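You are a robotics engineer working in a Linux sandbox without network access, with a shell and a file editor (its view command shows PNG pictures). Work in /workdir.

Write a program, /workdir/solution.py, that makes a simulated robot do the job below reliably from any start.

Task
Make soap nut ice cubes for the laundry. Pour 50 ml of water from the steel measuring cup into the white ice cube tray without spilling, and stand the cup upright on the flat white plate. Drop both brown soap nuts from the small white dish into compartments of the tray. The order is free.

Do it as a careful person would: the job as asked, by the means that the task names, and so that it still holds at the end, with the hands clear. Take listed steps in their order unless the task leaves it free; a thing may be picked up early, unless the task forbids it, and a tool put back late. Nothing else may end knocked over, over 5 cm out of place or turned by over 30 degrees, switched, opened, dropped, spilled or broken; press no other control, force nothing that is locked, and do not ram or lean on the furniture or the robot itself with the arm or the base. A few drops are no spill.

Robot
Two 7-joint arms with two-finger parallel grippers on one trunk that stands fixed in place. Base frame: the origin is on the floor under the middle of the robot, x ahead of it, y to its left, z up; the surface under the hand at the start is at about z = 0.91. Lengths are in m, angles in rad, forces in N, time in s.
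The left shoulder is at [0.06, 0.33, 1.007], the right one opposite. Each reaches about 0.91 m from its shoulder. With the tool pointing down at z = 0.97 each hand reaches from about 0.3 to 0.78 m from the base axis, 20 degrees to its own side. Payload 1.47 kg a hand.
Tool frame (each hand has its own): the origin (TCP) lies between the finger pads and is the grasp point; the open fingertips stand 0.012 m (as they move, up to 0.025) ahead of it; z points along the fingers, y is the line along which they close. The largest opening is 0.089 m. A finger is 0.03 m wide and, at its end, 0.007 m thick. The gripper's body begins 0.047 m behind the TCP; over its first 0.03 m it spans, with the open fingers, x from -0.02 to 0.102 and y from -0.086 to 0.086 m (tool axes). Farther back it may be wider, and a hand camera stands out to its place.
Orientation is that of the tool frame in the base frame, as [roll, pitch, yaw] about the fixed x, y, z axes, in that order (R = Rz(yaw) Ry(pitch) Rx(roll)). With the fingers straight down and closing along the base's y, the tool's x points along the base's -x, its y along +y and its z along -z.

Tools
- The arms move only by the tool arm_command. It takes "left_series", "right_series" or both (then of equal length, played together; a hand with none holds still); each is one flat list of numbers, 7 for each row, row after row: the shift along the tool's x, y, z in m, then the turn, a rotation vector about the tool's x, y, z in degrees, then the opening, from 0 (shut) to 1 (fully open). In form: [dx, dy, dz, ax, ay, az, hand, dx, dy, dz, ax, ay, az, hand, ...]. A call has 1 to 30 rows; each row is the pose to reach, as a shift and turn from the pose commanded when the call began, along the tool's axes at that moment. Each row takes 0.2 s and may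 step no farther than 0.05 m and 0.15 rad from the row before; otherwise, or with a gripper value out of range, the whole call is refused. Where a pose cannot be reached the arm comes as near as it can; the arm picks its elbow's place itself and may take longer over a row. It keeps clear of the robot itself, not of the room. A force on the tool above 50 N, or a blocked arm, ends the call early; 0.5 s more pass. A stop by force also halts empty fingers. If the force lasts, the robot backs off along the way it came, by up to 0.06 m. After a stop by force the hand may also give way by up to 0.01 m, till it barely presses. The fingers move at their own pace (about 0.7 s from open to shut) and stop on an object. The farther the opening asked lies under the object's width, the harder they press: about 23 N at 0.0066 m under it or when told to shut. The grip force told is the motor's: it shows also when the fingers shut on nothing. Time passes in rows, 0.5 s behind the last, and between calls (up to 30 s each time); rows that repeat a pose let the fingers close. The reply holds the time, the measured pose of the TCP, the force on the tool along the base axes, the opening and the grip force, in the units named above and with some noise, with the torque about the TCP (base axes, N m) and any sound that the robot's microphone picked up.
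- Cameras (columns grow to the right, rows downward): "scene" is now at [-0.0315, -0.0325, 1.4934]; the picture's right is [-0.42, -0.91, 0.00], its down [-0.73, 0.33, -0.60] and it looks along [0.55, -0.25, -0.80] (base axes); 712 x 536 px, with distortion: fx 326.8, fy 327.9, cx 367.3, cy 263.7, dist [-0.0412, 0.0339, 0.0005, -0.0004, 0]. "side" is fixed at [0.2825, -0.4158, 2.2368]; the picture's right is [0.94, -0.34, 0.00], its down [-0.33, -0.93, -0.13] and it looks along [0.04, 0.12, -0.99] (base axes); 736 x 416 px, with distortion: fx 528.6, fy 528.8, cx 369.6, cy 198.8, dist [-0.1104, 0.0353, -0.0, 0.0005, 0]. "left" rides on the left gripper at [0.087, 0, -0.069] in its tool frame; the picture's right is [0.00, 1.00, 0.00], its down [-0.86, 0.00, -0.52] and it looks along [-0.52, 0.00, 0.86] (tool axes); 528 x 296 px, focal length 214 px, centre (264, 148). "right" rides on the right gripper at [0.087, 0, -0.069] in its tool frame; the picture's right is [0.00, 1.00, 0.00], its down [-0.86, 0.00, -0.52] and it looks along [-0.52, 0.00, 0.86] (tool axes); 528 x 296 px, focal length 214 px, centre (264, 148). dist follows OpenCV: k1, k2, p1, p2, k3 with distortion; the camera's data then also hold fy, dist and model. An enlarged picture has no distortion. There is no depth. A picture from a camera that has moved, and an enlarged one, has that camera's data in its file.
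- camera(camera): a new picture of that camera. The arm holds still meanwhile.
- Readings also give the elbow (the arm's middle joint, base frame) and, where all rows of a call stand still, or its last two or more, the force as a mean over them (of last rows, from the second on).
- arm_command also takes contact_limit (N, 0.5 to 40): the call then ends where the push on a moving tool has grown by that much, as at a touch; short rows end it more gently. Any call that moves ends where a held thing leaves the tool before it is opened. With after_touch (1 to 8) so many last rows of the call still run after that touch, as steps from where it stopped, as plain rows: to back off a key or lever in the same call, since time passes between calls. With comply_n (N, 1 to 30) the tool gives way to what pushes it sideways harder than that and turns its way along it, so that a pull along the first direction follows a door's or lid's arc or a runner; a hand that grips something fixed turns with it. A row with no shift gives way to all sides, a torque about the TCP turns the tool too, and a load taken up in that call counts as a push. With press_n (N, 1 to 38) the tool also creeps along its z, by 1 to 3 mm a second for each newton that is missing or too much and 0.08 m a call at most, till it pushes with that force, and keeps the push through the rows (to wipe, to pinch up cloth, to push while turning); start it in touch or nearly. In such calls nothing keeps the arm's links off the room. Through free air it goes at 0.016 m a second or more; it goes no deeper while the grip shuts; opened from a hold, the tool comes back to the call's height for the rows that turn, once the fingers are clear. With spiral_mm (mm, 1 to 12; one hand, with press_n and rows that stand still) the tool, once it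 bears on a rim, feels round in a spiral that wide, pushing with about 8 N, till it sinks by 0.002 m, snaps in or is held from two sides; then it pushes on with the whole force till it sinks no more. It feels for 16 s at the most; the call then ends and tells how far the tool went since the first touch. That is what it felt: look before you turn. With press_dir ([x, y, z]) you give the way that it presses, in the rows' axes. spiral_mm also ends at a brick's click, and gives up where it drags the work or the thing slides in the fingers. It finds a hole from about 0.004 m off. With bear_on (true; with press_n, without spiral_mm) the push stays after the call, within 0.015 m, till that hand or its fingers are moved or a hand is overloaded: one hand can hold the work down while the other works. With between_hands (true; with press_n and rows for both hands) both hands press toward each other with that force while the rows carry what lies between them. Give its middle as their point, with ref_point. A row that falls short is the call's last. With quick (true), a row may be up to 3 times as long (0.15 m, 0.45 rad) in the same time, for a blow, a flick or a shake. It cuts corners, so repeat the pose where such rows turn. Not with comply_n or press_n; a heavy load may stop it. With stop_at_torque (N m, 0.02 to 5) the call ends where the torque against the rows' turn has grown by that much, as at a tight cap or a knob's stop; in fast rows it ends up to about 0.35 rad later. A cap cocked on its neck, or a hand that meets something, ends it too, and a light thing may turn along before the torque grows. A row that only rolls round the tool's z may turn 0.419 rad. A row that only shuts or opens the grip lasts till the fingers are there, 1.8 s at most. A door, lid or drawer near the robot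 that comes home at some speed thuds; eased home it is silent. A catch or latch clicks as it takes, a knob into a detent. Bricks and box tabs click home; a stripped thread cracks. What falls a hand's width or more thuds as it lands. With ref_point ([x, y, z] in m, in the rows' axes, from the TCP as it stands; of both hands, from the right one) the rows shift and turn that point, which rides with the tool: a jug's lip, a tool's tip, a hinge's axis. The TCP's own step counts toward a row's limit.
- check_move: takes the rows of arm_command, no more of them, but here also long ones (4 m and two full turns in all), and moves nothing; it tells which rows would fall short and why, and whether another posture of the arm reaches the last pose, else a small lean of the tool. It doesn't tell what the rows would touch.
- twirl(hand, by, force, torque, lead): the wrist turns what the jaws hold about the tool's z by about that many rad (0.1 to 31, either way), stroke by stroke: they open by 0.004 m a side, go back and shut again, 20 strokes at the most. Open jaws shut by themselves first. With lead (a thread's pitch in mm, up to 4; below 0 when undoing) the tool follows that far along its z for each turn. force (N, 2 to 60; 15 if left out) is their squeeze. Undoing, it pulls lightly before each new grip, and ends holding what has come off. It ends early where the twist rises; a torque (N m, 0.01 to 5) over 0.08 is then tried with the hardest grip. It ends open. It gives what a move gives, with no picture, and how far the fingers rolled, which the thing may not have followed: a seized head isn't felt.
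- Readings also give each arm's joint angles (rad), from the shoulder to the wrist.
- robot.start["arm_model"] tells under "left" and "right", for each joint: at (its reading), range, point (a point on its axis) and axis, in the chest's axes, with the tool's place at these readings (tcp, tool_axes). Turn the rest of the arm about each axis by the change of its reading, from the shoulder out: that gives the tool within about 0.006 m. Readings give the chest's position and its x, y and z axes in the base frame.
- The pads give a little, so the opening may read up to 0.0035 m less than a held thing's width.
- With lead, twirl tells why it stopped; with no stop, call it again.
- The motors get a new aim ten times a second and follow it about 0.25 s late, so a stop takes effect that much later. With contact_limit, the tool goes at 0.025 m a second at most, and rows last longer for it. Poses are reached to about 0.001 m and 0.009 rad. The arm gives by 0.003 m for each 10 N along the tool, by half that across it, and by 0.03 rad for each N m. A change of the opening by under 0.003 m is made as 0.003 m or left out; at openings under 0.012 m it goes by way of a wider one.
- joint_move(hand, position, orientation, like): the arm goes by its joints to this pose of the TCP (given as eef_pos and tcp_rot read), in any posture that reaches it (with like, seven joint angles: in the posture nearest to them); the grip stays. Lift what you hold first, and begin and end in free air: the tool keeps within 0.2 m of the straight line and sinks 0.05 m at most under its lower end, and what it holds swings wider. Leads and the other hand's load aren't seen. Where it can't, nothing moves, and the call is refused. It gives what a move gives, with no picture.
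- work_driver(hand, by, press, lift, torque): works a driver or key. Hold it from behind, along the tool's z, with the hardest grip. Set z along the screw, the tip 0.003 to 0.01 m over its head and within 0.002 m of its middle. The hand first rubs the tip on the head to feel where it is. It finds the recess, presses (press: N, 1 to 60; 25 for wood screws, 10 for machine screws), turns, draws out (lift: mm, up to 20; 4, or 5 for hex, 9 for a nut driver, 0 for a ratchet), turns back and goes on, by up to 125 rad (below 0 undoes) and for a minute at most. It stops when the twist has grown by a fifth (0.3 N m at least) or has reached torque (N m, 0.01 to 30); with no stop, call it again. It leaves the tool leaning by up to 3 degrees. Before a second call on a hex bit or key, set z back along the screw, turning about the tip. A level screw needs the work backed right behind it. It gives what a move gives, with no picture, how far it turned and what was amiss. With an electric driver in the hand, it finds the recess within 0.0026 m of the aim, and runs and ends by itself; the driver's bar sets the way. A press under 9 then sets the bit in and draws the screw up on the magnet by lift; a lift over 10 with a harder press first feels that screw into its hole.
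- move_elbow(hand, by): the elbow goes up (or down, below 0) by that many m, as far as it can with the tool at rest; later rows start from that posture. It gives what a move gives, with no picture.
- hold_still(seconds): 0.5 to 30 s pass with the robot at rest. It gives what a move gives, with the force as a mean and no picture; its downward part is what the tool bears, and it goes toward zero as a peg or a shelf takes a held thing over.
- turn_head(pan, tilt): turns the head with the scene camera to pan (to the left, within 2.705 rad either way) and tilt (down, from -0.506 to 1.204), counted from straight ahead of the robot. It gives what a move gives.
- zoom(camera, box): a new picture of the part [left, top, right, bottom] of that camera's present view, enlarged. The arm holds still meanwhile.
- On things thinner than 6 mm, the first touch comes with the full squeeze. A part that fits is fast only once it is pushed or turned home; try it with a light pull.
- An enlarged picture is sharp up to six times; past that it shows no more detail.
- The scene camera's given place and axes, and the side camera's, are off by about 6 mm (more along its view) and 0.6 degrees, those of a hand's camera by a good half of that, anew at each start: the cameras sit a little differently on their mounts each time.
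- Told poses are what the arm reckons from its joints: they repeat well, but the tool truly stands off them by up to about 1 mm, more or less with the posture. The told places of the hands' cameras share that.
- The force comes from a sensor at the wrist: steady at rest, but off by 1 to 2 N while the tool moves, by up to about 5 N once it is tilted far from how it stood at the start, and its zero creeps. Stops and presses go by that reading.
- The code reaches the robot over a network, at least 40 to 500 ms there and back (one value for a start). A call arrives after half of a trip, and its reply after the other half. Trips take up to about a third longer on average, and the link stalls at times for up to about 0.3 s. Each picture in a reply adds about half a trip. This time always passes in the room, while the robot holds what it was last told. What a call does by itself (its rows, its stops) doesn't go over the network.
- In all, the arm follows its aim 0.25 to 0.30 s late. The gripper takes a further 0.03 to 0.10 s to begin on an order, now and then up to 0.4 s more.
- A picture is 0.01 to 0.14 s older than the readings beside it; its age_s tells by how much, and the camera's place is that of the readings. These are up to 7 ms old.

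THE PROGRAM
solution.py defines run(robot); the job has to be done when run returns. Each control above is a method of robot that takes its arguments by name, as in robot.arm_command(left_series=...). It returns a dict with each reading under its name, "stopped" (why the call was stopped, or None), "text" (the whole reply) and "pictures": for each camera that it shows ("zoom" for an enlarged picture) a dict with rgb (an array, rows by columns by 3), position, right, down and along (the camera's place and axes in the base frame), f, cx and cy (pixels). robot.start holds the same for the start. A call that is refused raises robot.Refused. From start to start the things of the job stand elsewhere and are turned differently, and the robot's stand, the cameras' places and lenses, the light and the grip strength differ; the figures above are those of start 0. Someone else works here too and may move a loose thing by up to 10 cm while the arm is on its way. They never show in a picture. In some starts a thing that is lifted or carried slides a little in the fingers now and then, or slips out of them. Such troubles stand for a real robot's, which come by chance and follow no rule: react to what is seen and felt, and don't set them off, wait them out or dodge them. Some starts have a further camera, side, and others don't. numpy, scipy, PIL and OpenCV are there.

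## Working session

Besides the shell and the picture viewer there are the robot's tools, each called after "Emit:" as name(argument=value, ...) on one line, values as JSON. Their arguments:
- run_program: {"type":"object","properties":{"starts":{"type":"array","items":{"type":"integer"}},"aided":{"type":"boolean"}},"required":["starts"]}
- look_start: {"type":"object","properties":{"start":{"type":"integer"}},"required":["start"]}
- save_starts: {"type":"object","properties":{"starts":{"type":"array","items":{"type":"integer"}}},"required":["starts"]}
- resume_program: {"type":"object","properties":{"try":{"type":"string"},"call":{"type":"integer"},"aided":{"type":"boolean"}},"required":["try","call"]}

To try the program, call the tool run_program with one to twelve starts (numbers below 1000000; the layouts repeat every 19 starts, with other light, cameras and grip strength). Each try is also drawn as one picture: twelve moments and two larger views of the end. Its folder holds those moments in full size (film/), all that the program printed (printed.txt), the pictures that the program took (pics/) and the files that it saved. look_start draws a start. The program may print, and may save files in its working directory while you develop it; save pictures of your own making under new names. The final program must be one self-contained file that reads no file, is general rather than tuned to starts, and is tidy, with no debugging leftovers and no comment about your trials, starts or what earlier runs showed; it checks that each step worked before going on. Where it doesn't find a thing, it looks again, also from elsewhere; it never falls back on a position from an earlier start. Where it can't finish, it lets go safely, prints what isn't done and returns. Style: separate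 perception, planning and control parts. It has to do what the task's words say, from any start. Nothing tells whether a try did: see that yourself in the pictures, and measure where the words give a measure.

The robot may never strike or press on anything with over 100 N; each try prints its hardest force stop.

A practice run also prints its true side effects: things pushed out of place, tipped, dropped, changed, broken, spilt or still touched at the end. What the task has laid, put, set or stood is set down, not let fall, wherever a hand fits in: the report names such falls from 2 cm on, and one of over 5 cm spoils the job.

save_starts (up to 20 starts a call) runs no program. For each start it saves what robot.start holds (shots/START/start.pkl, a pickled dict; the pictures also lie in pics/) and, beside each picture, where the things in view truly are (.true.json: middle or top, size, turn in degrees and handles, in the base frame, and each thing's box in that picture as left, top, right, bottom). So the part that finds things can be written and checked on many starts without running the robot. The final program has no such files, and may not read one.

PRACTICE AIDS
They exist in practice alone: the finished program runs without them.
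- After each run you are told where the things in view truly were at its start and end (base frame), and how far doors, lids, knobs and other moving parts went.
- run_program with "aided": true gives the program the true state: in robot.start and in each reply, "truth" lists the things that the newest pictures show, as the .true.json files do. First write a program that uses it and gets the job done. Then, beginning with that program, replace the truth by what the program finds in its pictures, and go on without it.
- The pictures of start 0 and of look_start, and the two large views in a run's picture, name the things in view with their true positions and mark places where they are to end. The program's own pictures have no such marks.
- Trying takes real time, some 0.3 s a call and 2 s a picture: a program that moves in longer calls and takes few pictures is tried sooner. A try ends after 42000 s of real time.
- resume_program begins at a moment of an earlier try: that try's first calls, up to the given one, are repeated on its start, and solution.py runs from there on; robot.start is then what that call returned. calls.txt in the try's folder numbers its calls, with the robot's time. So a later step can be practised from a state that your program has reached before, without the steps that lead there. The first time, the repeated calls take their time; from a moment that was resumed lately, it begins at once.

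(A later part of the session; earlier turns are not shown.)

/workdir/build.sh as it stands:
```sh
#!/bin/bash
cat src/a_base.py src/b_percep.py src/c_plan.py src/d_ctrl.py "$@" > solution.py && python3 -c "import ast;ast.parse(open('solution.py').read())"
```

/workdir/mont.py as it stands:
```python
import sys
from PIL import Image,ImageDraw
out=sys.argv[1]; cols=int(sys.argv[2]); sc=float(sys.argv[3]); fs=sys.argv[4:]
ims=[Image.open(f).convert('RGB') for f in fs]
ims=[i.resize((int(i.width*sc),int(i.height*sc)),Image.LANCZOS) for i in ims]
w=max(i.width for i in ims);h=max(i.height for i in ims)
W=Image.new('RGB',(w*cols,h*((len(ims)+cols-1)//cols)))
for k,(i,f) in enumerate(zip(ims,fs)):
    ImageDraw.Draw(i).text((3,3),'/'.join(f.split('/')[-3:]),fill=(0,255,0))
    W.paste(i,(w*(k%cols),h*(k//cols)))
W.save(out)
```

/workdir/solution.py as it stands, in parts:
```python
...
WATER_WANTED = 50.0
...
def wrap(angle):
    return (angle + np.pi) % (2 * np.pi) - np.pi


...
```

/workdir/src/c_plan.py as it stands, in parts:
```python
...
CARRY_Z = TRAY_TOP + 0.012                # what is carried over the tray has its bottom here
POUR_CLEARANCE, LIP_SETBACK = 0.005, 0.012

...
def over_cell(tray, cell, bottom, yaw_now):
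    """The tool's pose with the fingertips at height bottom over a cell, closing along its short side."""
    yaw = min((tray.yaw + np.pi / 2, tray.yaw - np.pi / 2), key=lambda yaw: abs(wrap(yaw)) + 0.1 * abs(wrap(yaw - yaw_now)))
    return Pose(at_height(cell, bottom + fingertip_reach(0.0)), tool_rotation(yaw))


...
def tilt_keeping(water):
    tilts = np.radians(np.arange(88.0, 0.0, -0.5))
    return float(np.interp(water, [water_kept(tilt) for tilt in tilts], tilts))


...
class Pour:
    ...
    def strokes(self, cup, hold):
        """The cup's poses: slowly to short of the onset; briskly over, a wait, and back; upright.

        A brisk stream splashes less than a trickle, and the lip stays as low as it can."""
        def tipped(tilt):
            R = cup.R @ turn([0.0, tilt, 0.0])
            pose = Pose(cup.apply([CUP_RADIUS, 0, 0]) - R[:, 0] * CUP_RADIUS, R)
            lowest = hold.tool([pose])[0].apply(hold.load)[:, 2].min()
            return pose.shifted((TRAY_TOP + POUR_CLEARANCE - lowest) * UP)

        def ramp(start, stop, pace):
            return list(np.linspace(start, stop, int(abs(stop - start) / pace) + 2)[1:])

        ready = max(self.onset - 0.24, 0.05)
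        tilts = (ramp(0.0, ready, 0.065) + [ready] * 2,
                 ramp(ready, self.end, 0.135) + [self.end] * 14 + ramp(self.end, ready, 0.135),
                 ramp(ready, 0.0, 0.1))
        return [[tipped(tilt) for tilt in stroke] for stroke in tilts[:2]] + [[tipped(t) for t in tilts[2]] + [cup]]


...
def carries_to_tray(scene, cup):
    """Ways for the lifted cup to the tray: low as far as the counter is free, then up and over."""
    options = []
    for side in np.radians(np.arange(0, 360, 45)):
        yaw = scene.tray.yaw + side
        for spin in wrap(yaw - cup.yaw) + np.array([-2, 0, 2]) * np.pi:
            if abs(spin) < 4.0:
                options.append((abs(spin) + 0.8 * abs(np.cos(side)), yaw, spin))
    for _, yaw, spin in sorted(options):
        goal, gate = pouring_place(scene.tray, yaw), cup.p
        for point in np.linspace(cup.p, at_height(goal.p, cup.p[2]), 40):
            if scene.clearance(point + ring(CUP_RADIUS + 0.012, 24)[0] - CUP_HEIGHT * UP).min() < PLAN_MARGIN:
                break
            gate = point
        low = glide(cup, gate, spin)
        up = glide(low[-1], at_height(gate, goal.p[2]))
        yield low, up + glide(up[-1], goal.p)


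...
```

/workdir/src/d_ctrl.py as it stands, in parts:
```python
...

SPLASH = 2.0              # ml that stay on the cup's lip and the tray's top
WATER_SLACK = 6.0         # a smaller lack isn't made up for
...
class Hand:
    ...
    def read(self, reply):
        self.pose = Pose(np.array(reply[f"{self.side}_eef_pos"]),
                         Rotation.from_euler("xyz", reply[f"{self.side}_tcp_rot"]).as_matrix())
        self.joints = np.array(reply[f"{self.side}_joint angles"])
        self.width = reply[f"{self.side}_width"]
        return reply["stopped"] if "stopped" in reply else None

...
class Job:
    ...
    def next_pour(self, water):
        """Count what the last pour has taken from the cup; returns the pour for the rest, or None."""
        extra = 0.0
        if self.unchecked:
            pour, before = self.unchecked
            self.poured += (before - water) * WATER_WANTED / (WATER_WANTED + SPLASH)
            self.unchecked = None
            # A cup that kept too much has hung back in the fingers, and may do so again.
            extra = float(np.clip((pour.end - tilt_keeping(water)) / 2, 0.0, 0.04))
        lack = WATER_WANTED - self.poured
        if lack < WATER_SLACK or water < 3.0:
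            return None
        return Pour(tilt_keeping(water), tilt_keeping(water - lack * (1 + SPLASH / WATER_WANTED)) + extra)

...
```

```bash
cd /workdir && ls runs | tail -30 | tr '\n' ' '; for d in runs/015*; do echo; echo $d; cat $d/printed.txt | tail -4; done; for d in runs/011*; do echo $d; grep -E "next_pour|tip_cup|inspect_cup" $d/log.txt | head; done
```

```text
009_start66 009_start85 009_start9 010_start0 010_start10 010_start14 010_start17 010_start23 010_start3 010_start7 010_start9 011_start0 011_start10 011_start12 011_start17 011_start3 011_start9 013_start142 013_start161 013_start180 013_start199 013_start218 013_start237 014_start142 015_start142 015_start161 015_start180 015_start199 015_start218 015_start237 
runs/015_start142
{'side': -90, 'setback': 0.012, 'low': 0, 'clear': 0.005, 'pace': 0.135}
lag 0.0048 step 0.1225
water 81.8 onset/end [39. 61.] held [83.1 82.4] -> [31.2 31.6] lip over tray 0.0288

runs/015_start161
{'side': -90, 'setback': 0.0275, 'low': 1, 'clear': 0.004, 'pace': 0.135}
lag 0.0076 step 0.12
water 84.4 onset/end [39. 59.] held [85.8 85.8] -> [28.6 29.7] lip over tray 0.0175

runs/015_start180
{'side': 0, 'setback': 0.012, 'low': 0, 'clear': 0.005, 'pace': 0.135}
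lag 0.0088 step 0.1245
water 79.9 onset/end [40. 62.] held [79.4 79.4] -> [22.6 22.2] lip over tray 0.0279

runs/015_start199
{'side': 0, 'setback': 0.103, 'low': 1, 'clear': 0.004, 'pace': 0.135}
lag 0.0034 step 0.1122
water 94.2 onset/end [36. 54.] held [95.9 95.5] -> [39.1 39.5] lip over tray 0.0264

runs/015_start218
{'side': 0, 'setback': 0.06, 'low': 0, 'clear': 0.004, 'pace': 0.135}
lag 0.0067 step 0.1167
water 88.2 onset/end [38. 57.] held [88.4 88.4] -> [30.1 29.7] lip over tray 0.0306

runs/015_start237
{'side': -90, 'setback': 0.022, 'low': 1, 'clear': 0.004, 'pace': 0.26}
lag 0.0019 step 0.2008
water 83.9 onset/end [39. 60.] held [85.4 86.1] -> [31.2 31.2] lip over tray 0.0202
runs/011_start0
inspect_cup() 97.4096
inspect_cup() 97.9738
tip_cup(Pour(34.7,52.4)) 
inspect_cup() 44.5677
runs/011_start10
inspect_cup RAISED Failure the hand can't get to where it is needed
inspect_cup() 87.6310
inspect_cup() 86.8788
tip_cup(Pour(37.9,57.9)) 
runs/011_start12
inspect_cup() 85.5625
tip_cup(Pour(38.3,58.6)) 
inspect_cup() 28.5835
runs/011_start17
inspect_cup() 74.8437
inspect_cup() 74.6556
tip_cup(Pour(41.6,65.3)) 
inspect_cup() 20.8735
tip_cup(Pour(66.5,88.0)) 
runs/011_start3
inspect_cup() 102.2989
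inspect_cup() 102.1109
inspect_cup RAISED AttributeError 'NoneType' object has no attribute 'p'
runs/011_start9
inspect_cup() 91.5801
tip_cup(Pour(36.6,55.5)) 
inspect_cup() 37.0457
```

```bash
cd /workdir && cat exp4.py | head -80; for d in runs/009* runs/008* runs/007*; do echo $d; head -3 $d/printed.txt | cut -c1-200; done; ls runs | tr '\n' ' '
```

```text
def run(robot):
    V=VAR[STARTS[robot.start['pictures']['scene']['f']]]
    CLEAR,RATE,ALONG,ACROSS,TURN,INSET,END=V
    print(V)
    a=A(robot,'right'); l=A(robot,'left')
    l.go([0.33,0.3,1.25])
    cup=find(robot.start,'measuring cup')[0]; tray=find(robot.start,'ice cube tray')[0]; plate=find(robot.start,'side plate')[0]
    c=np.array(cup['centre']); y=np.radians(cup['yaw']); c=c-0.0435*heading(y); c[2]=0.961
    t=np.array(tray['centre']); sc=np.array(plate['centre'])+[0.04,-0.185,0]; sc[2]=0.979
    lean=np.radians(30); yaw=y+np.pi
    R=tool_rot(yaw,lean)
    def view(c,yaws,first=False):
        for yw in yaws:
            p=c+heading(np.radians(yw))*0.02+[0,0,0.07]
            (a.jump if first else a.go)(p,tool_rot(np.radians(yw),0)); first=False
            a.zoom(c-[0,0,0.008],0.043)
    view(c,(100,30),True)
    a.go(c+[0,0,0.06],R); a.zoom(c,0.045)
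    g=c-[0,0,0.014]
    a.go(g,R,step=0.015); a.go(g,R); a.go(g,R,grip=0.)
    g=a.p.copy(); dz=g[2]-0.961
    a.go(g+[0,0,0.06],step=0.01); robot.zoom(camera='right',box=[124,130,404,296])
    Rs=tool_rot(np.radians(-50),lean)
    def weigh(look=False,again=True):
        p=sc+[0,0,dz]
        a.go(p+[0,0,0.04],Rs,step=0.025,ang=0.1); a.go(p+[0,0,0.0005],Rs,step=0.01); p=a.p.copy(); a.go(p,Rs,grip=1.)
        a.go(p+[0,0,0.09],Rs)
        if look: view(sc,(-50,90))
        a.go(sc+[-0.1,0,0.1],tool_rot(0,lean)); a.zoom(sc+[-0.085,-0.01,-0.05],0.04)
        if again:
            a.go(p+[0,0,0.09],Rs); a.go(p,Rs,step=0.02); a.go(p,Rs); a.go(p,Rs,grip=0.); a.go(p+[0,0,0.05],Rs,step=0.01)
    weigh()
    ty=np.radians(tray['yaw']%180)
    Ru=tool_rot(ty+np.radians(TURN),lean); d=heading(ty+np.radians(TURN))
    lip=t+heading(ty)*ALONG+heading(ty+np.pi/2)*ACROSS
    off=-0.039*d+dz*UP
    def pose(deg):
        th=np.radians(deg); T=rv(np.cross(UP,d)*th); h=0.051*np.cos(th)
        h=max(min(h,INSET/np.tan(max(th,.01))),h-0.032)+CLEAR
        return np.array([lip[0],lip[1],0.942+h])+T@off,T@Ru
    a.go(pose(0)[0]+[0,0,0.02],Ru,step=0.025,ang=0.1)
    a.path([pose(x) for x in np.linspace(0,22,7)]+[pose(22)]*2)
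    n=int(np.ceil((END-22)/RATE))
    angs=list(np.linspace(22,END,n+1)[1:])+[END]*14+list(np.linspace(END,22,6)[1:])
    o=a.path([pose(x) for x in angs],**({'quick':True} if RATE>8.5 else {}))
    a.path([pose(x) for x in np.linspace(22,0,4)[1:]]+[(pose(0)[0]+[0,0,0.02*k],Ru) for k in range(1,4)])
    o=robot.camera(camera='right'); print([(k['centre'],k['tilt']) for k in find(o,'measuring cup')])
    weigh(True)
    d=heading(0); Rd=tool_rot(0,lean); lip=np.array([0.40,-0.40,0.985]); off=-0.039*d+dz*UP
    def pose(deg):
        T=rv(np.cross(UP,d)*np.radians(deg)); return lip+T@off,T@Rd
    a.go(pose(0)[0]+[0,0,0.02],Rd)
    a.path([pose(x) for x in list(np.linspace(0,100,14))+[100]*12]); a.path([pose(x) for x in np.linspace(100,0,14)])
    a.go(a.p+[0,0,0.04])
    weigh(False,False)
    R=tool_rot(ty-np.pi/2,np.radians(31)); a.go(np.array([t[0],t[1],1.15])-R@[0.087,0,-0.069],R); robot.zoom(camera='right',box=[64,38,464,258])
runs/009_start104
(0.004, 8.4, 0, 0.022, -90, 0.03, 58)
[([0.271, -0.014, 1.033], 0)]
STOP stopped in row 21 (right hand): the arm was blocked; the commanded pose is now the measured one
runs/009_start28
(0.004, 4, 0, 0, 0, 1, 58)
[([0.387, -0.081, 1.03], 0)]
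STOP stopped in row 17 (right hand): the arm was blocked (forearm on something outside); the commanded pose is now the measured one
runs/009_start47
(0.004, 14, 0, 0, 0, 1, 60)
[([0.387, -0.079, 1.03], 0)]
STOP stopped in row 17 (right hand): the arm was blocked; the commanded pose is now the measured one
runs/009_start66
(0.004, 8.4, 0, 0.01, -90, 0.042, 54)
[([0.285, -0.013, 1.032], 1)]
STOP stopped in row 19 (right hand): the arm was blocked (forearm on something outside); the commanded pose is now the measured one
runs/009_start85
(0.004, 8.4, -0.085, 0, 0, 0.05, 62)
[([0.399, -0.162, 0.999], 6)]
STOP stopped in row 16 (right hand): the arm was blocked (forearm on something outside); the commanded pose is now the measured one
runs/009_start9
(0.004, 8.4, 0, 0, 0, 1, 56)
[([0.388, -0.081, 1.029], 4)]
STOP stopped in row 17 (right hand): the arm was blocked (forearm on something outside); the commanded pose is now the measured one
runs/008_start28
(0.003, 2, 0, 0, 0, 1, 56)
runs/008_start47
(0.003, 1.5, 0, 0.022, -90, 0.03, 56)
runs/008_start66
(0.003, 15, -0.03, 0, 0, 1, 58)
runs/008_start9
(0.003, 6, 0, 0, 0, 1, 56)
runs/007*
002_start0 003_start0 003_start1 003_start2 003_start3 003_start5 003_start9 004_start9 005_start9 006_start9 008_start28 008_start47 008_start66 008_start9 009_start104 009_start28 009_start47 009_start66 009_start85 009_start9 010_start0 010_start10 010_start14 010_start17 010_start23 010_start3 010_start7 010_start9 011_start0 011_start10 011_start12 011_start17 011_start3 011_start9 013_start142 013_start161 013_start180 013_start199 013_start218 013_start237 014_start142 015_start142 015_start161 015_start180 015_start199 015_start218 015_start237 head: cannot open 'runs/007*/printed.txt' for reading: No such file or directory
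```

```bash
cd /workdir && python3 - <<'E'
import re
p='src/c_plan.py'; s=open(p).read()
s=s.replace("POUR_CLEARANCE, LIP_SETBACK = 0.005, 0.012","POUR_CLEARANCE, LIP_SETBACK = 0.005, 0.018")
s=s.replace("[self.end] * 14","[self.end] * 8")
s=s.replace("abs(spin) + 0.8 * abs(np.cos(side))","abs(spin) + 1.5 * np.cos(side) ** 2")
s=s.replace('''    yaw = min((tray.yaw + np.pi / 2, tray.yaw - np.pi / 2), key=lambda yaw: abs(wrap(yaw)) + 0.1 * abs(wrap(yaw - yaw_now)))
''','''    yaw = min((tray.yaw + np.pi / 2, tray.yaw - np.pi / 2),
              key=lambda yaw: abs(wrap(yaw)) + 0.1 * abs(wrap(yaw - yaw_now)))
''')
s=s.replace('''        return [[tipped(tilt) for tilt in stroke] for stroke in tilts[:2]] + [[tipped(t) for t in tilts[2]] + [cup]]
''','''        to_ready, over, to_upright = ([tipped(tilt) for tilt in stroke] for stroke in tilts)
        return [to_ready, over, to_upright + [cup]]
''')
open(p,'w').write(s)
p='src/d_ctrl.py'; s=open(p).read()
s=s.replace("SPLASH = 2.0              # ml that stay on the cup's lip and the tray's top","SPLASH = 0.04             # the part of a pour that stays on the cup's lip and the tray's top")
s=s.replace("self.poured += (before - water) * WATER_WANTED / (WATER_WANTED + SPLASH)","self.poured += (before - water) * (1 - SPLASH)")
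s=s.replace("tilt_keeping(water - lack * (1 + SPLASH / WATER_WANTED)) + extra)","tilt_keeping(water - lack) + extra)")
open(p,'w').write(s)
E
./build.sh src/z_log.py && python3 -m pyflakes solution.py 2>/dev/null | head
```

```text
(no output)
```

Emit:
run_program(starts=[1008,1010,1016])

```text
start 1008: the program ran to its end; ended at 194 s after 99 calls; force stops 0; side effects: spilled 7 ml or g; something was spilt; picture: runs/016_start1008/film.png
truly, at the start (base frame, m): measuring cup middle [0.345, -0.51, 0.936], turned 174.0 degrees; ice cube tray middle [0.312, -0.244, 0.926], turned -98.0 degrees; side plate middle [0.555, -0.285, 0.92], turned -90.0 degrees; soap nut middle [0.473, -0.108, 0.923], turned -99.0 degrees; soap nut middle [0.518, -0.125, 0.924], turned 156.0 degrees; whipping disc middle [0.497, 0.007, 0.942], turned to -0.0 degrees (shut 0.0, open 360.0); soap nut dish middle [0.486, -0.104, 0.925], turned -89.0 degrees; kitchen scale tare button middle [0.5, -0.529, 0.929], slid to -0.0 (shut 0.0, open 0.002); blender foot middle [0.574, 0.007, 0.941], turned -90.0 degrees; kitchen scale middle [0.59, -0.48, 0.919], turned -94.0 degrees
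truly, at the end (base frame, m): measuring cup middle [0.513, -0.276, 0.942], turned 173.0 degrees; ice cube tray middle [0.312, -0.243, 0.926], turned -98.0 degrees; side plate middle [0.555, -0.285, 0.92], turned -90.0 degrees; soap nut middle [0.334, -0.171, 0.922], turned 148.0 degrees; soap nut middle [0.307, -0.168, 0.922], turned 86.0 degrees; soap nut dish middle [0.486, -0.104, 0.925], turned -89.0 degrees; measuring jug middle [0.745, -0.26, 0.982], turned 110.0 degrees; whipping disc middle [0.497, 0.007, 0.942], turned to -0.0 degrees (shut 0.0, open 360.0); kitchen scale middle [0.59, -0.48, 0.919], turned -94.0 degrees; blender foot middle [0.574, 0.007, 0.941], turned -90.0 degrees; kitchen scale tare button middle [0.5, -0.529, 0.929], slid to -0.0 (shut 0.0, open 0.002); glass bowl middle [0.635, 0.25, 0.97], turned -90.0 degrees; paper towel middle [0.605, 0.584, 0.914], its own corners [[0.485, 0.684, 0.91], [0.497, 0.473, 0.914], [0.722, 0.484, 0.911], [0.709, 0.703, 0.91]], 96% lying open; kettle lid middle [0.825, -0.456, 1.125], turned to -0.0 degrees (shut 0.0, open 82.0)
truly, parts that move: whipping disc turns from 0 (shut) to 360 (open) degrees: -0 at the start, -0 to -0 on the way, -0 at the end; kitchen scale tare button slides from 0 (shut) to 2 (open) mm: -0 at the start, -0 to -0 on the way, -0 at the end; kettle lid turns from 0 (shut) to 82 (open) degrees: -0 at the start, -0 to -0 on the way, -0 at the end; blender high speed button slides from 0 (shut) to 3 (open) mm: -0 at the start, -0 to -0 on the way, -0 at the end; kettle switch turns from 0 (shut) to 14 (open) degrees: 0 at the start, 0 to 0 on the way, 0 at the end
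Soap nuts in the tray: 2. Water poured: about 44 ml.

start 1010: the program ran to its end; ended at 175 s after 106 calls; force stops 0; side effects: spilled 7 ml or g; something was spilt; picture: runs/016_start1010/film.png
truly, at the start (base frame, m): measuring cup middle [0.339, -0.554, 0.936], turned 16.0 degrees; ice cube tray middle [0.353, -0.219, 0.926], turned -82.0 degrees; side plate middle [0.605, -0.285, 0.92], turned -90.0 degrees; soap nut middle [0.524, -0.111, 0.923], turned -107.0 degrees; soap nut middle [0.567, -0.125, 0.924], turned 157.0 degrees; whipping disc middle [0.547, 0.007, 0.942], turned to -0.0 degrees (shut 0.0, open 360.0); soap nut dish middle [0.536, -0.104, 0.925], turned -89.0 degrees; blender foot middle [0.624, 0.007, 0.941], turned -90.0 degrees
truly, at the end (base frame, m): measuring cup middle [0.615, -0.244, 0.942], turned 76.0 degrees; ice cube tray middle [0.353, -0.219, 0.926], turned -82.0 degrees; side plate middle [0.605, -0.285, 0.92], turned -90.0 degrees; soap nut middle [0.366, -0.143, 0.922], turned -59.0 degrees; soap nut middle [0.39, -0.279, 0.922], turned -126.0 degrees; soap nut dish middle [0.536, -0.104, 0.925], turned -89.0 degrees; whipping disc middle [0.547, 0.007, 0.942], turned to -0.0 degrees (shut 0.0, open 360.0); measuring jug middle [0.795, -0.26, 0.982], turned 110.0 degrees; kitchen scale tare button middle [0.55, -0.529, 0.929], slid to -0.0 (shut 0.0, open 0.002); blender foot middle [0.624, 0.007, 0.941], turned -90.0 degrees; kitchen scale middle [0.64, -0.48, 0.919], turned -94.0 degrees
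truly, parts that move: whipping disc turns from 0 (shut) to 360 (open) degrees: -0 at the start, -0 to -0 on the way, -0 at the end; kitchen scale tare button slides from 0 (shut) to 2 (open) mm: -0 at the start, -0 to -0 on the way, -0 at the end; blender high speed button slides from 0 (shut) to 3 (open) mm: -0 at the start, -0 to -0 on the way, -0 at the end; blender low speed button slides from 0 (shut) to 3 (open) mm: -0 at the start, -0 to -0 on the way, -0 at the end; kettle switch turns from 0 (shut) to 14 (open) degrees: 0 at the start, 0 to 0 on the way, 0 at the end; kettle lid turns from 0 (shut) to 82 (open) degrees: -0 at the start, -0 to -0 on the way, -0 at the end
Soap nuts in the tray: 2. Water poured: about 46 ml.

start 1016: the program ran to its end; ended at 192 s after 125 calls; force stops 0; side effects: spilled 30 ml or g; something was spilt; picture: runs/016_start1016/film.png
truly, at the start (base frame, m): measuring cup middle [0.342, -0.262, 0.936], turned -148.0 degrees; ice cube tray middle [0.375, 0.001, 0.926], turned 99.0 degrees; side plate middle [0.605, -0.235, 0.92], turned -90.0 degrees; soap nut middle [0.523, -0.058, 0.923], turned -99.0 degrees; soap nut middle [0.568, -0.075, 0.924], turned 156.0 degrees; whipping disc middle [0.547, 0.057, 0.942], turned to -0.0 degrees (shut 0.0, open 360.0); soap nut dish middle [0.536, -0.054, 0.925], turned -89.0 degrees; blender foot middle [0.624, 0.057, 0.941], turned -90.0 degrees; kitchen scale tare button middle [0.55, -0.479, 0.929], slid to -0.0 (shut 0.0, open 0.002)
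truly, at the end (base frame, m): measuring cup middle [0.569, -0.239, 0.942], turned -172.0 degrees; ice cube tray middle [0.375, 0.001, 0.926], turned 99.0 degrees; side plate middle [0.605, -0.235, 0.92], turned -90.0 degrees; soap nut middle [0.402, -0.068, 0.922], turned -40.0 degrees; soap nut middle [0.375, -0.072, 0.92], turned -118.0 degrees; soap nut dish middle [0.536, -0.055, 0.925], turned -89.0 degrees; kitchen scale tare button middle [0.55, -0.479, 0.929], slid to -0.0 (shut 0.0, open 0.002); kitchen scale middle [0.64, -0.43, 0.919], turned -94.0 degrees; measuring jug middle [0.795, -0.21, 0.982], turned 110.0 degrees; whipping disc middle [0.547, 0.057, 0.942], turned to -0.0 degrees (shut 0.0, open 360.0); glass bowl middle [0.685, 0.3, 0.97], turned -90.0 degrees
truly, parts that move: whipping disc turns from 0 (shut) to 360 (open) degrees: -0 at the start, -0 to -0 on the way, -0 at the end; kitchen scale tare button slides from 0 (shut) to 2 (open) mm: -0 at the start, -0 to -0 on the way, -0 at the end; blender high speed button slides from 0 (shut) to 3 (open) mm: -0 at the start, -0 to -0 on the way, -0 at the end; blender low speed button slides from 0 (shut) to 3 (open) mm: -0 at the start, -0 to -0 on the way, -0 at the end; jar cupboard door turns from 0 (shut) to 108 (open) degrees: 0 at the start, 0 to 0 on the way, 0 at the end; kettle switch turns from 0 (shut) to 14 (open) degrees: 0 at the start, 0 to 0 on the way, 0 at the end
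Soap nuts in the tray: 2. Water poured: about 51 ml.
```

```bash
cd /workdir; for d in runs/016*; do echo "== $d"; grep -vE "^(grip|feel|nuts|pick|drop|calib|find_w|update dish)" $d/log.txt | cut -c1-110 | tail -n +6 | awk '/move_nuts/{f=1} f' ; done
```

```text
== runs/016_start1008
move_nuts() 
measure_rim() [0.3866, -0.514, 0.9614]
find_handle() [3.0194,0.6382]
water_in() 98.5379
measure_rim() [0.3868, -0.5133, 0.9617]
find_handle() [3.0369,0.5901]
water_in() 99.2901
inspect_cup() 98.9140
next_pour(98.9140) Pour(34.4,51.1)
cup_unmoved() True
take_cup(-0.1047) True
slide_in_fingers() [0.0006, 0.0, -0.001]
check_hold() True
slide_in_fingers() [0.0002, 0.0, 0.0]
check_hold() True
update tray True (0.3120,-0.2417,0.9420|82)
slide_in_fingers() [0.0002, 0.0, 0.0]
check_hold() True
bring_cup_to_tray(Pour(34.4,51.1)) True
tip_cup(Pour(34.4,51.1)) 
slide_in_fingers() [0.0006, 0.0, 0.0]
check_hold() True
update plate True (0.5561,-0.2832,0.9300|0)
slide_in_fingers() [0.0002, 0.0, -0.001]
check_hold() True
set_cup_down(0.9160) 
stand_cup_on_plate() 
measure_rim() [0.5546, -0.2791, 0.9676]
find_handle() [3.0194,0.4839]
water_in() 53.0299
measure_rim() [0.5556, -0.2798, 0.9679]
find_handle() [3.0194,0.4173]
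water_in() 53.0299
inspect_cup() 53.0299
next_pour(53.0299) 
update plate True (0.5558,-0.2827,0.9300|0)
cup_on_plate() True
pour_water() 
update tray True (0.3120,-0.2416,0.9420|82)
move_nuts() 
== runs/016_start1010
move_nuts() 
measure_rim() [0.2986, -0.565, 0.962]
find_handle() [0.2793,0.8015]
water_in() 92.8964
measure_rim() [0.2987, -0.5652, 0.962]
find_handle() [0.2793,0.8214]
water_in() 92.5203
inspect_cup() 92.7084
next_pour(92.7084) Pour(36.2,54.0)
cup_unmoved() True
slide_cup() 
measure_rim() [0.2993, -0.501, 0.962]
find_handle() [1.5882,0.6417]
water_in() 91.7681
measure_rim() [0.2991, -0.5014, 0.9617]
find_handle() [1.5882,0.4819]
water_in() 92.8964
inspect_cup() 92.3323
next_pour(92.3323) Pour(36.3,54.1)
cup_unmoved() True
take_cup(-1.5533) True
slide_in_fingers() [-0.0006, -0.0, -0.001]
check_hold() True
slide_in_fingers() [-0.001, -0.0, 0.0]
check_hold() True
update tray True (0.3530,-0.2192,0.9420|98)
slide_in_fingers() [-0.0014, -0.0, 0.0]
check_hold() True
bring_cup_to_tray(Pour(36.3,54.1)) True
tip_cup(Pour(36.3,54.1)) 
slide_in_fingers() [-0.0014, -0.0, -0.001]
check_hold() True
update plate True (0.6040,-0.2863,0.9300|0)
slide_in_fingers() [-0.001, -0.0, -0.001]
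check_hold() True
set_cup_down(0.9160) 
stand_cup_on_plate() 
measure_rim() [0.6053, -0.2849, 0.9674]
find_handle() [1.3265,0.5795]
water_in() 44.7558
measure_rim() [0.6046, -0.2846, 0.9671]
find_handle() [1.3265,0.5882]
water_in() 44.7558
inspect_cup() 44.7558
next_pour(44.7558) 
update plate True (0.6061,-0.2858,0.9300|0)
cup_on_plate() True
pour_water() 
update tray True (0.3532,-0.2194,0.9420|98)
move_nuts() 
== runs/016_start1016
move_nuts() 
measure_rim() [0.3773, -0.2404, 0.9623]
find_handle() [-2.5656,0.3299]
water_in() 100.4184
measure_rim() [0.3771, -0.2404, 0.9623]
find_handle() [-2.5656,0.5942]
water_in() 99.6662
inspect_cup() 100.0423
next_pour(100.0423) Pour(34.1,50.7)
cup_unmoved() True
take_cup(0.5760) True
slide_in_fingers() [-0.0002, -0.0, -0.001]
check_hold() True
slide_in_fingers() [-0.0002, -0.0, 0.0]
check_hold() True
update tray True (0.3754,0.0002,0.9420|99)
slide_in_fingers() [0.0002, -0.0, 0.0]
check_hold() True
bring_cup_to_tray(Pour(34.1,50.7)) True
tip_cup(Pour(34.1,50.7)) 
slide_in_fingers() [0.0002, -0.0, 0.0]
check_hold() True
update plate True (0.6064,-0.2353,0.9300|0)
slide_in_fingers() [0.0002, -0.0, 0.002]
check_hold() True
set_cup_down(0.9160) 
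stand_cup_on_plate() 
measure_rim() [0.6092, -0.2354, 0.9681]
find_handle() [-2.9845,0.5235]
water_in() 65.4412
measure_rim() [0.6091, -0.2356, 0.9678]
find_handle() [-2.9845,0.5243]
water_in() 66.1934
inspect_cup() 65.8173
next_pour(65.8173) Pour(44.6,53.5)
cup_unmoved() True
take_cup(0.1571) True
slide_in_fingers() [-0.0002, -0.0, 0.0]
check_hold() True
update tray True (0.3752,0.0002,0.9420|99)
slide_in_fingers() [-0.0002, -0.0, 0.001]
check_hold() True
bring_cup_to_tray(Pour(44.6,53.5)) True
tip_cup(Pour(44.6,53.5)) 
slide_in_fingers() [0.0006, -0.0, 0.0]
check_hold() True
update plate True (0.6064,-0.2353,0.9300|0)
slide_in_fingers() [0.0002, -0.0, 0.005]
check_hold() True
set_cup_down(0.9160) 
stand_cup_on_plate() 
measure_rim() [0.6109, -0.2348, 0.9677]
find_handle() [-3.0020,0.5489]
water_in() 47.0124
measure_rim() [0.6109, -0.235, 0.9674]
find_handle() [-3.0020,0.5989]
water_in() 47.3885
inspect_cup() 47.2004
next_pour(47.2004) 
update plate True (0.6039,-0.2384,0.9300|0)
cup_on_plate() True
pour_water() 
update tray True (0.3748,-0.0002,0.9420|99)
move_nuts() 
```

```bash
cd /workdir && ls runs/016_start1016 runs/016_start1016/film; ls runs/016_start1016/pics | grep png | tr '\n' ' '; grep -n "" runs/016_start1016/calls.txt | sed -n 62,100p | cut -c1-130
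```

```text
runs/016_start1016:
calls.txt
film
film.png
log.txt
pics
printed.txt
solution.py

runs/016_start1016/film:
00_0s.png
01_15s.png
02_35s.png
03_47s.png
04_59s.png
05_71s.png
06_93s.png
07_110s.png
08_123s.png
09_144s.png
10_170s.png
11_192s.png
000_left.png 000_right.png 000_scene.png 000_side.png 004_right.png 006_right.png 009_right.png 011_right.png 016_right.png 019_right.png 021_right.png 028_right.png 036_right.png 038_right.png 040_right.png 049_right.png 056_right.png 059_right.png 060_zoom.png 062_right.png 063_zoom.png 068_right.png 074_zoom.png 076_zoom.png 079_right.png 080_zoom.png 086_zoom.png 089_right.png 090_zoom.png 097_right.png 098_zoom.png 103_right.png 104_zoom.png 107_right.png 112_zoom.png 115_right.png 116_zoom.png 122_zoom.png 125_right.png 126_zoom.png 133_right.png 134_zoom.png 138_right.png 139_zoom.png 142_right.png 146_right.png 62:62 88.2 s arm_command
63:63 88.2 s zoom
64:64 92.9 s arm_command
65:65 92.9 s camera
66:66 93.5 s zoom
67:67 95.4 s arm_command
68:68 97.8 s arm_command
69:69 101.8 s arm_command
70:70 103.6 s arm_command
71:71 103.7 s zoom
72:72 110.2 s arm_command
73:73 110.2 s camera
74:74 110.3 s zoom
75:75 113.2 s arm_command
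76:76 114.5 s arm_command
77:77 116.1 s arm_command
78:78 118.6 s hold_still
79:79 121.4 s arm_command
80:80 121.4 s camera
81:81 121.5 s zoom
82:82 123.3 s arm_command
83:83 124.9 s joint_move
84:84 126.5 s arm_command
85:85 126.6 s camera
86:86 126.7 s zoom
87:87 130.5 s arm_command
88:88 130.5 s camera
89:89 131.6 s arm_command
90:90 134.0 s arm_command
91:91 135.8 s arm_command
92:92 137.2 s arm_command
93:93 137.2 s zoom
94:94 143.9 s arm_command
95:95 143.9 s camera
96:96 144.6 s zoom
97:97 146.4 s arm_command
98:98 149.4 s arm_command
99:99 153.0 s arm_command
100:100 155.3 s arm_command
```

View /workdir/runs/016_start1016/film.png

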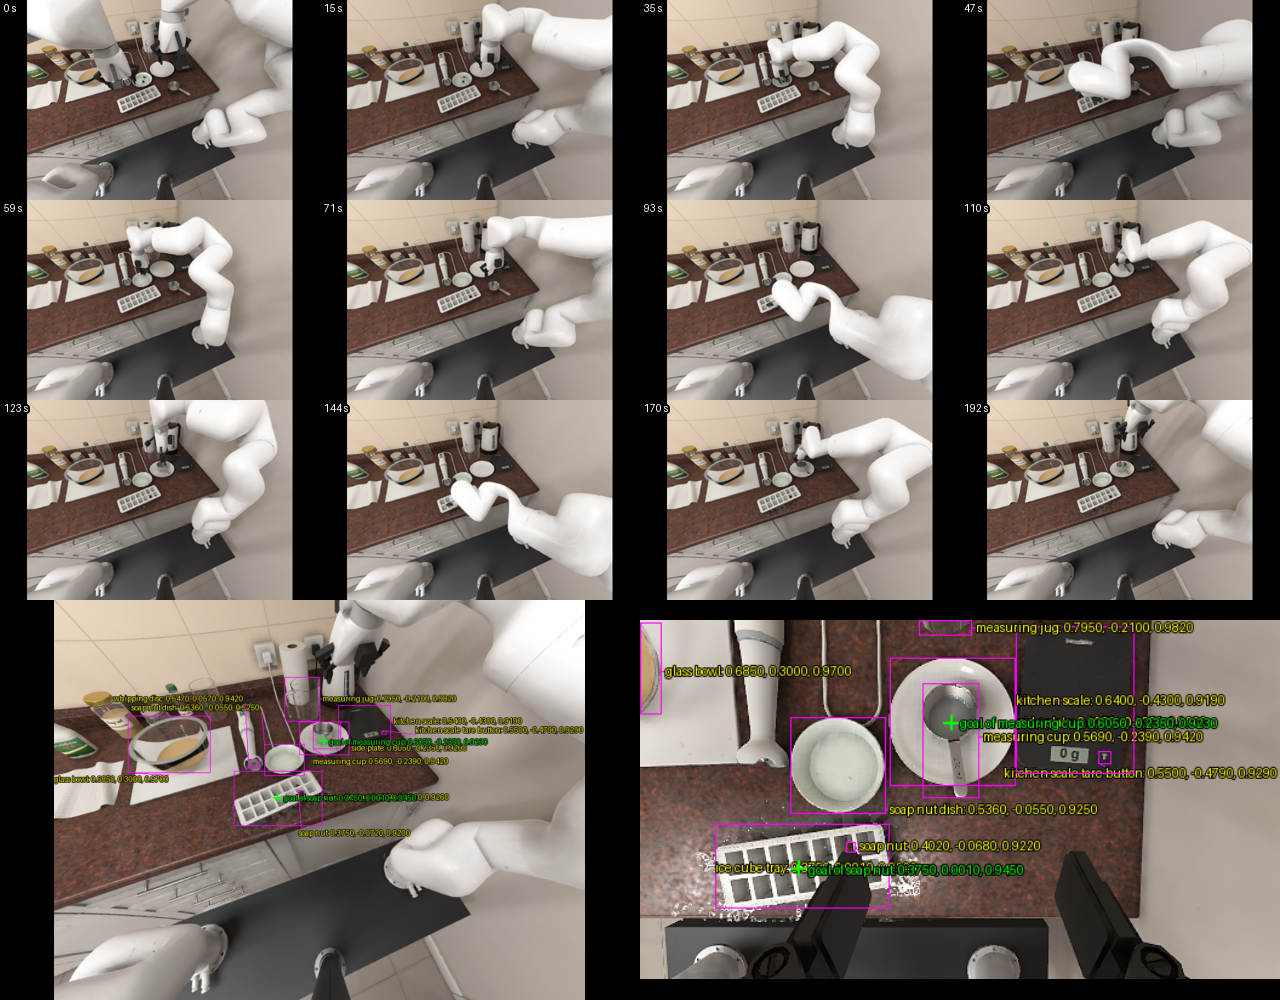

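```bash
cd /workdir && L=""; for d in runs/016*; do f=$(ls $d/pics/*_right.png | tail -1); L="$L $f"; done; python3 mont.py v/a.png 2 1.4 $L runs/016_start1016/pics/079_right.png runs/016_start1016/pics/115_right.png runs/016_start1016/pics/116_zoom.png
```

```text
(no output)
```

View /workdir/v/a.png

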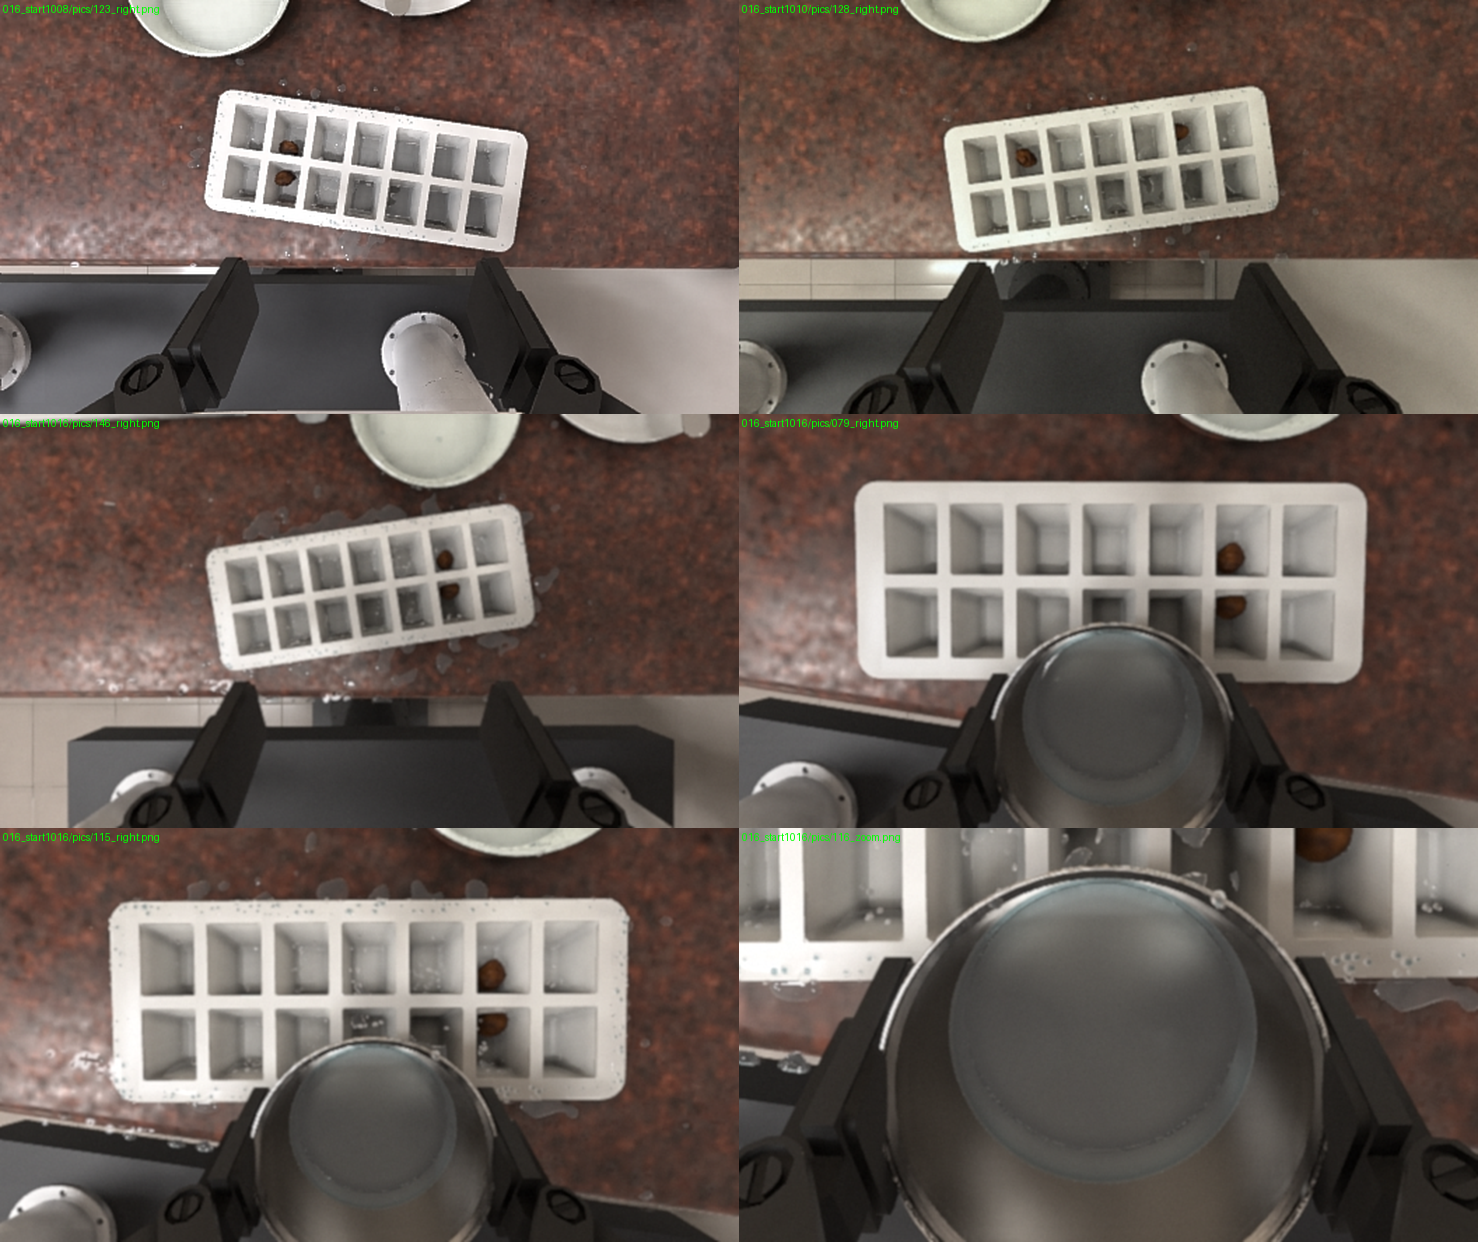

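```bash
cd /workdir && for d in runs/016*; do stat -c '%y %n' $d/film.png $d/solution.py $d/calls.txt | cut -c12-19,36-; done; ls -l --time-style=full-iso runs/016_start1016/pics/*.png | awk '{print substr($7,1,8), $9}' | sed 's/runs.*pics.//' | tr '\n' ' '; echo; for s in 1008 1010; do grep -nE "zoom|camera" runs/016_start$s/calls.txt | tail -16 | tr '\n' ';'; echo; done; cat runs/016_start1016/pics/080_zoom.json
```

```text
00:00:00 runs/016_start1008/film.png
11:46:35 runs/016_start1008/solution.py
00:00:00 runs/016_start1008/calls.txt
00:00:00 runs/016_start1010/film.png
11:46:35 runs/016_start1010/solution.py
00:00:00 runs/016_start1010/calls.txt
00:00:00 runs/016_start1016/film.png
11:46:35 runs/016_start1016/solution.py
00:00:00 runs/016_start1016/calls.txt
00:00:00 000_left.png 00:00:00 000_right.png 00:00:00 000_scene.png 00:00:00 000_side.png 00:00:00 004_right.png 00:00:00 006_right.png 00:00:00 009_right.png 00:00:00 011_right.png 00:00:00 016_right.png 00:00:00 019_right.png 00:00:00 021_right.png 00:00:00 028_right.png 00:00:00 036_right.png 00:00:00 038_right.png 00:00:00 040_right.png 00:00:00 049_right.png 00:00:00 056_right.png 00:00:00 059_right.png 00:00:00 060_zoom.png 00:00:00 062_right.png 00:00:00 063_zoom.png 00:00:00 068_right.png 00:00:00 074_zoom.png 00:00:00 076_zoom.png 00:00:00 079_right.png 00:00:00 080_zoom.png 00:00:00 086_zoom.png 00:00:00 089_right.png 00:00:00 090_zoom.png 00:00:00 097_right.png 00:00:00 098_zoom.png 00:00:00 103_right.png 00:00:00 104_zoom.png 00:00:00 107_right.png 00:00:00 112_zoom.png 00:00:00 115_right.png 00:00:00 116_zoom.png 00:00:00 122_zoom.png 00:00:00 125_right.png 00:00:00 126_zoom.png 00:00:00 133_right.png 00:00:00 134_zoom.png 00:00:00 138_right.png 00:00:00 139_zoom.png 00:00:00 142_right.png 00:00:00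 146_right.png 
61:61 114.9 s camera;62:62 115.7 s zoom;64:64 119.1 s camera;69:69 128.1 s zoom;71:71 131.8 s zoom;73:73 138.0 s camera;74:74 139.3 s zoom;79:79 151.7 s zoom;81:81 158.5 s camera;82:82 159.2 s zoom;90:90 176.4 s camera;91:91 177.2 s zoom;93:93 180.7 s camera;94:94 181.3 s zoom;96:96 186.7 s camera;98:98 190.2 s camera;
68:68 106.3 s camera;69:69 106.6 s zoom;71:71 112.3 s camera;76:76 119.8 s zoom;78:78 123.6 s zoom;80:80 129.3 s camera;81:81 130.1 s zoom;86:86 141.4 s zoom;88:88 146.9 s camera;89:89 147.2 s zoom;97:97 162.3 s camera;98:98 162.5 s zoom;100:100 165.3 s camera;101:101 165.5 s zoom;103:103 169.0 s camera;105:105 171.6 s camera;
{"position": [0.3569, -0.0048, 1.097], "right": [0.1559, -0.9878, -0.0052], "down": [-0.9874, -0.1559, 0.0259], "along": [-0.0264, 0.001, -0.9997], "f": 388.0, "cx": 254.9, "cy": 27.2, "age_s": 0.045}
```

```bash
cd /workdir && cat dev.py | head -40; cat mont.py; sed -n 1,6p runs/016_start1016/log.txt; grep -n "" runs/016_start1008/calls.txt | sed -n 72,80p;  grep -n "" runs/016_start1010/calls.txt | sed -n 79,87p
```

```text
import pickle,glob,time,sys,json,os; sys.path.insert(0,"/workdir")
exec(''.join(open('/workdir/src/'+f).read() for f in ('a_base.py','b_percep.py','c_plan.py')))
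from PIL import Image
NOM=Pose(np.zeros(3),np.eye(3))
def mkview(r,mount=NOM,extra=()):
    t=Pose(r[2],r[3]); return View(r[1],mount,[t.apply(b) for b in finger_bodies(r[4])]+list(extra))
def truth(rec):
    T={}
    for r in rec:
        for t in r[5] or []:
            if t['name']=='soap nut':
                if all(np.linalg.norm(np.subtract(t['centre'],n))>0.005 for n in T.setdefault('nuts',[])): T['nuts'].append(np.array(t['centre']))
            else: T.setdefault(t['name'],t)
    c=T['measuring cup']; y=np.radians(c['yaw'])
    return dict(cup=upright(at_height(np.array(c['centre'])-0.0435*heading(y),0.961),y),nuts=T.get('nuts'),
      **{k:upright(T[n]['centre'],np.radians(T[n]['yaw'])) for k,n in (('tray','ice cube tray'),('plate','side plate'),('dish','soap nut dish'))})
np.set_printoptions(precision=1,suppress=True,linewidth=200)
import sys
from PIL import Image,ImageDraw
out=sys.argv[1]; cols=int(sys.argv[2]); sc=float(sys.argv[3]); fs=sys.argv[4:]
ims=[Image.open(f).convert('RGB') for f in fs]
ims=[i.resize((int(i.width*sc),int(i.height*sc)),Image.LANCZOS) for i in ims]
w=max(i.width for i in ims);h=max(i.height for i in ims)
W=Image.new('RGB',(w*cols,h*((len(ims)+cols-1)//cols)))
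for k,(i,f) in enumerate(zip(ims,fs)):
    ImageDraw.Draw(i).text((3,3),'/'.join(f.split('/')[-3:]),fill=(0,255,0))
    W.paste(i,(w*(k%cols),h*(k//cols)))
W.save(out)
calibrate() [(-0.0014,-0.0032,-0.0047|0),662]
find_wall() -0.5600
find_cup() [0.38, -0.242, 0.9617]
find_handle() [-2.6180,0.7873]
survey() 
update tray True (0.3750,-0.0001,0.9420|98)
72:72 137.4 s arm_command
73:73 138.0 s camera
74:74 139.3 s zoom
75:75 141.8 s arm_command
76:76 144.6 s arm_command
77:77 149.0 s arm_command
78:78 151.2 s arm_command
79:79 151.7 s zoom
80:80 158.0 s arm_command
79:79 129.2 s arm_command
80:80 129.3 s camera
81:81 130.1 s zoom
82:82 132.0 s arm_command
83:83 134.7 s arm_command
84:84 139.3 s arm_command
85:85 141.2 s arm_command
86:86 141.4 s zoom
87:87 146.7 s arm_command
```

Emit:
save_starts(starts=[1016])

```text
shots/1016: start.pkl, pics/000_scene.true.json, pics/000_right.true.json, pics/000_left.true.json, pics/000_side.true.json
```

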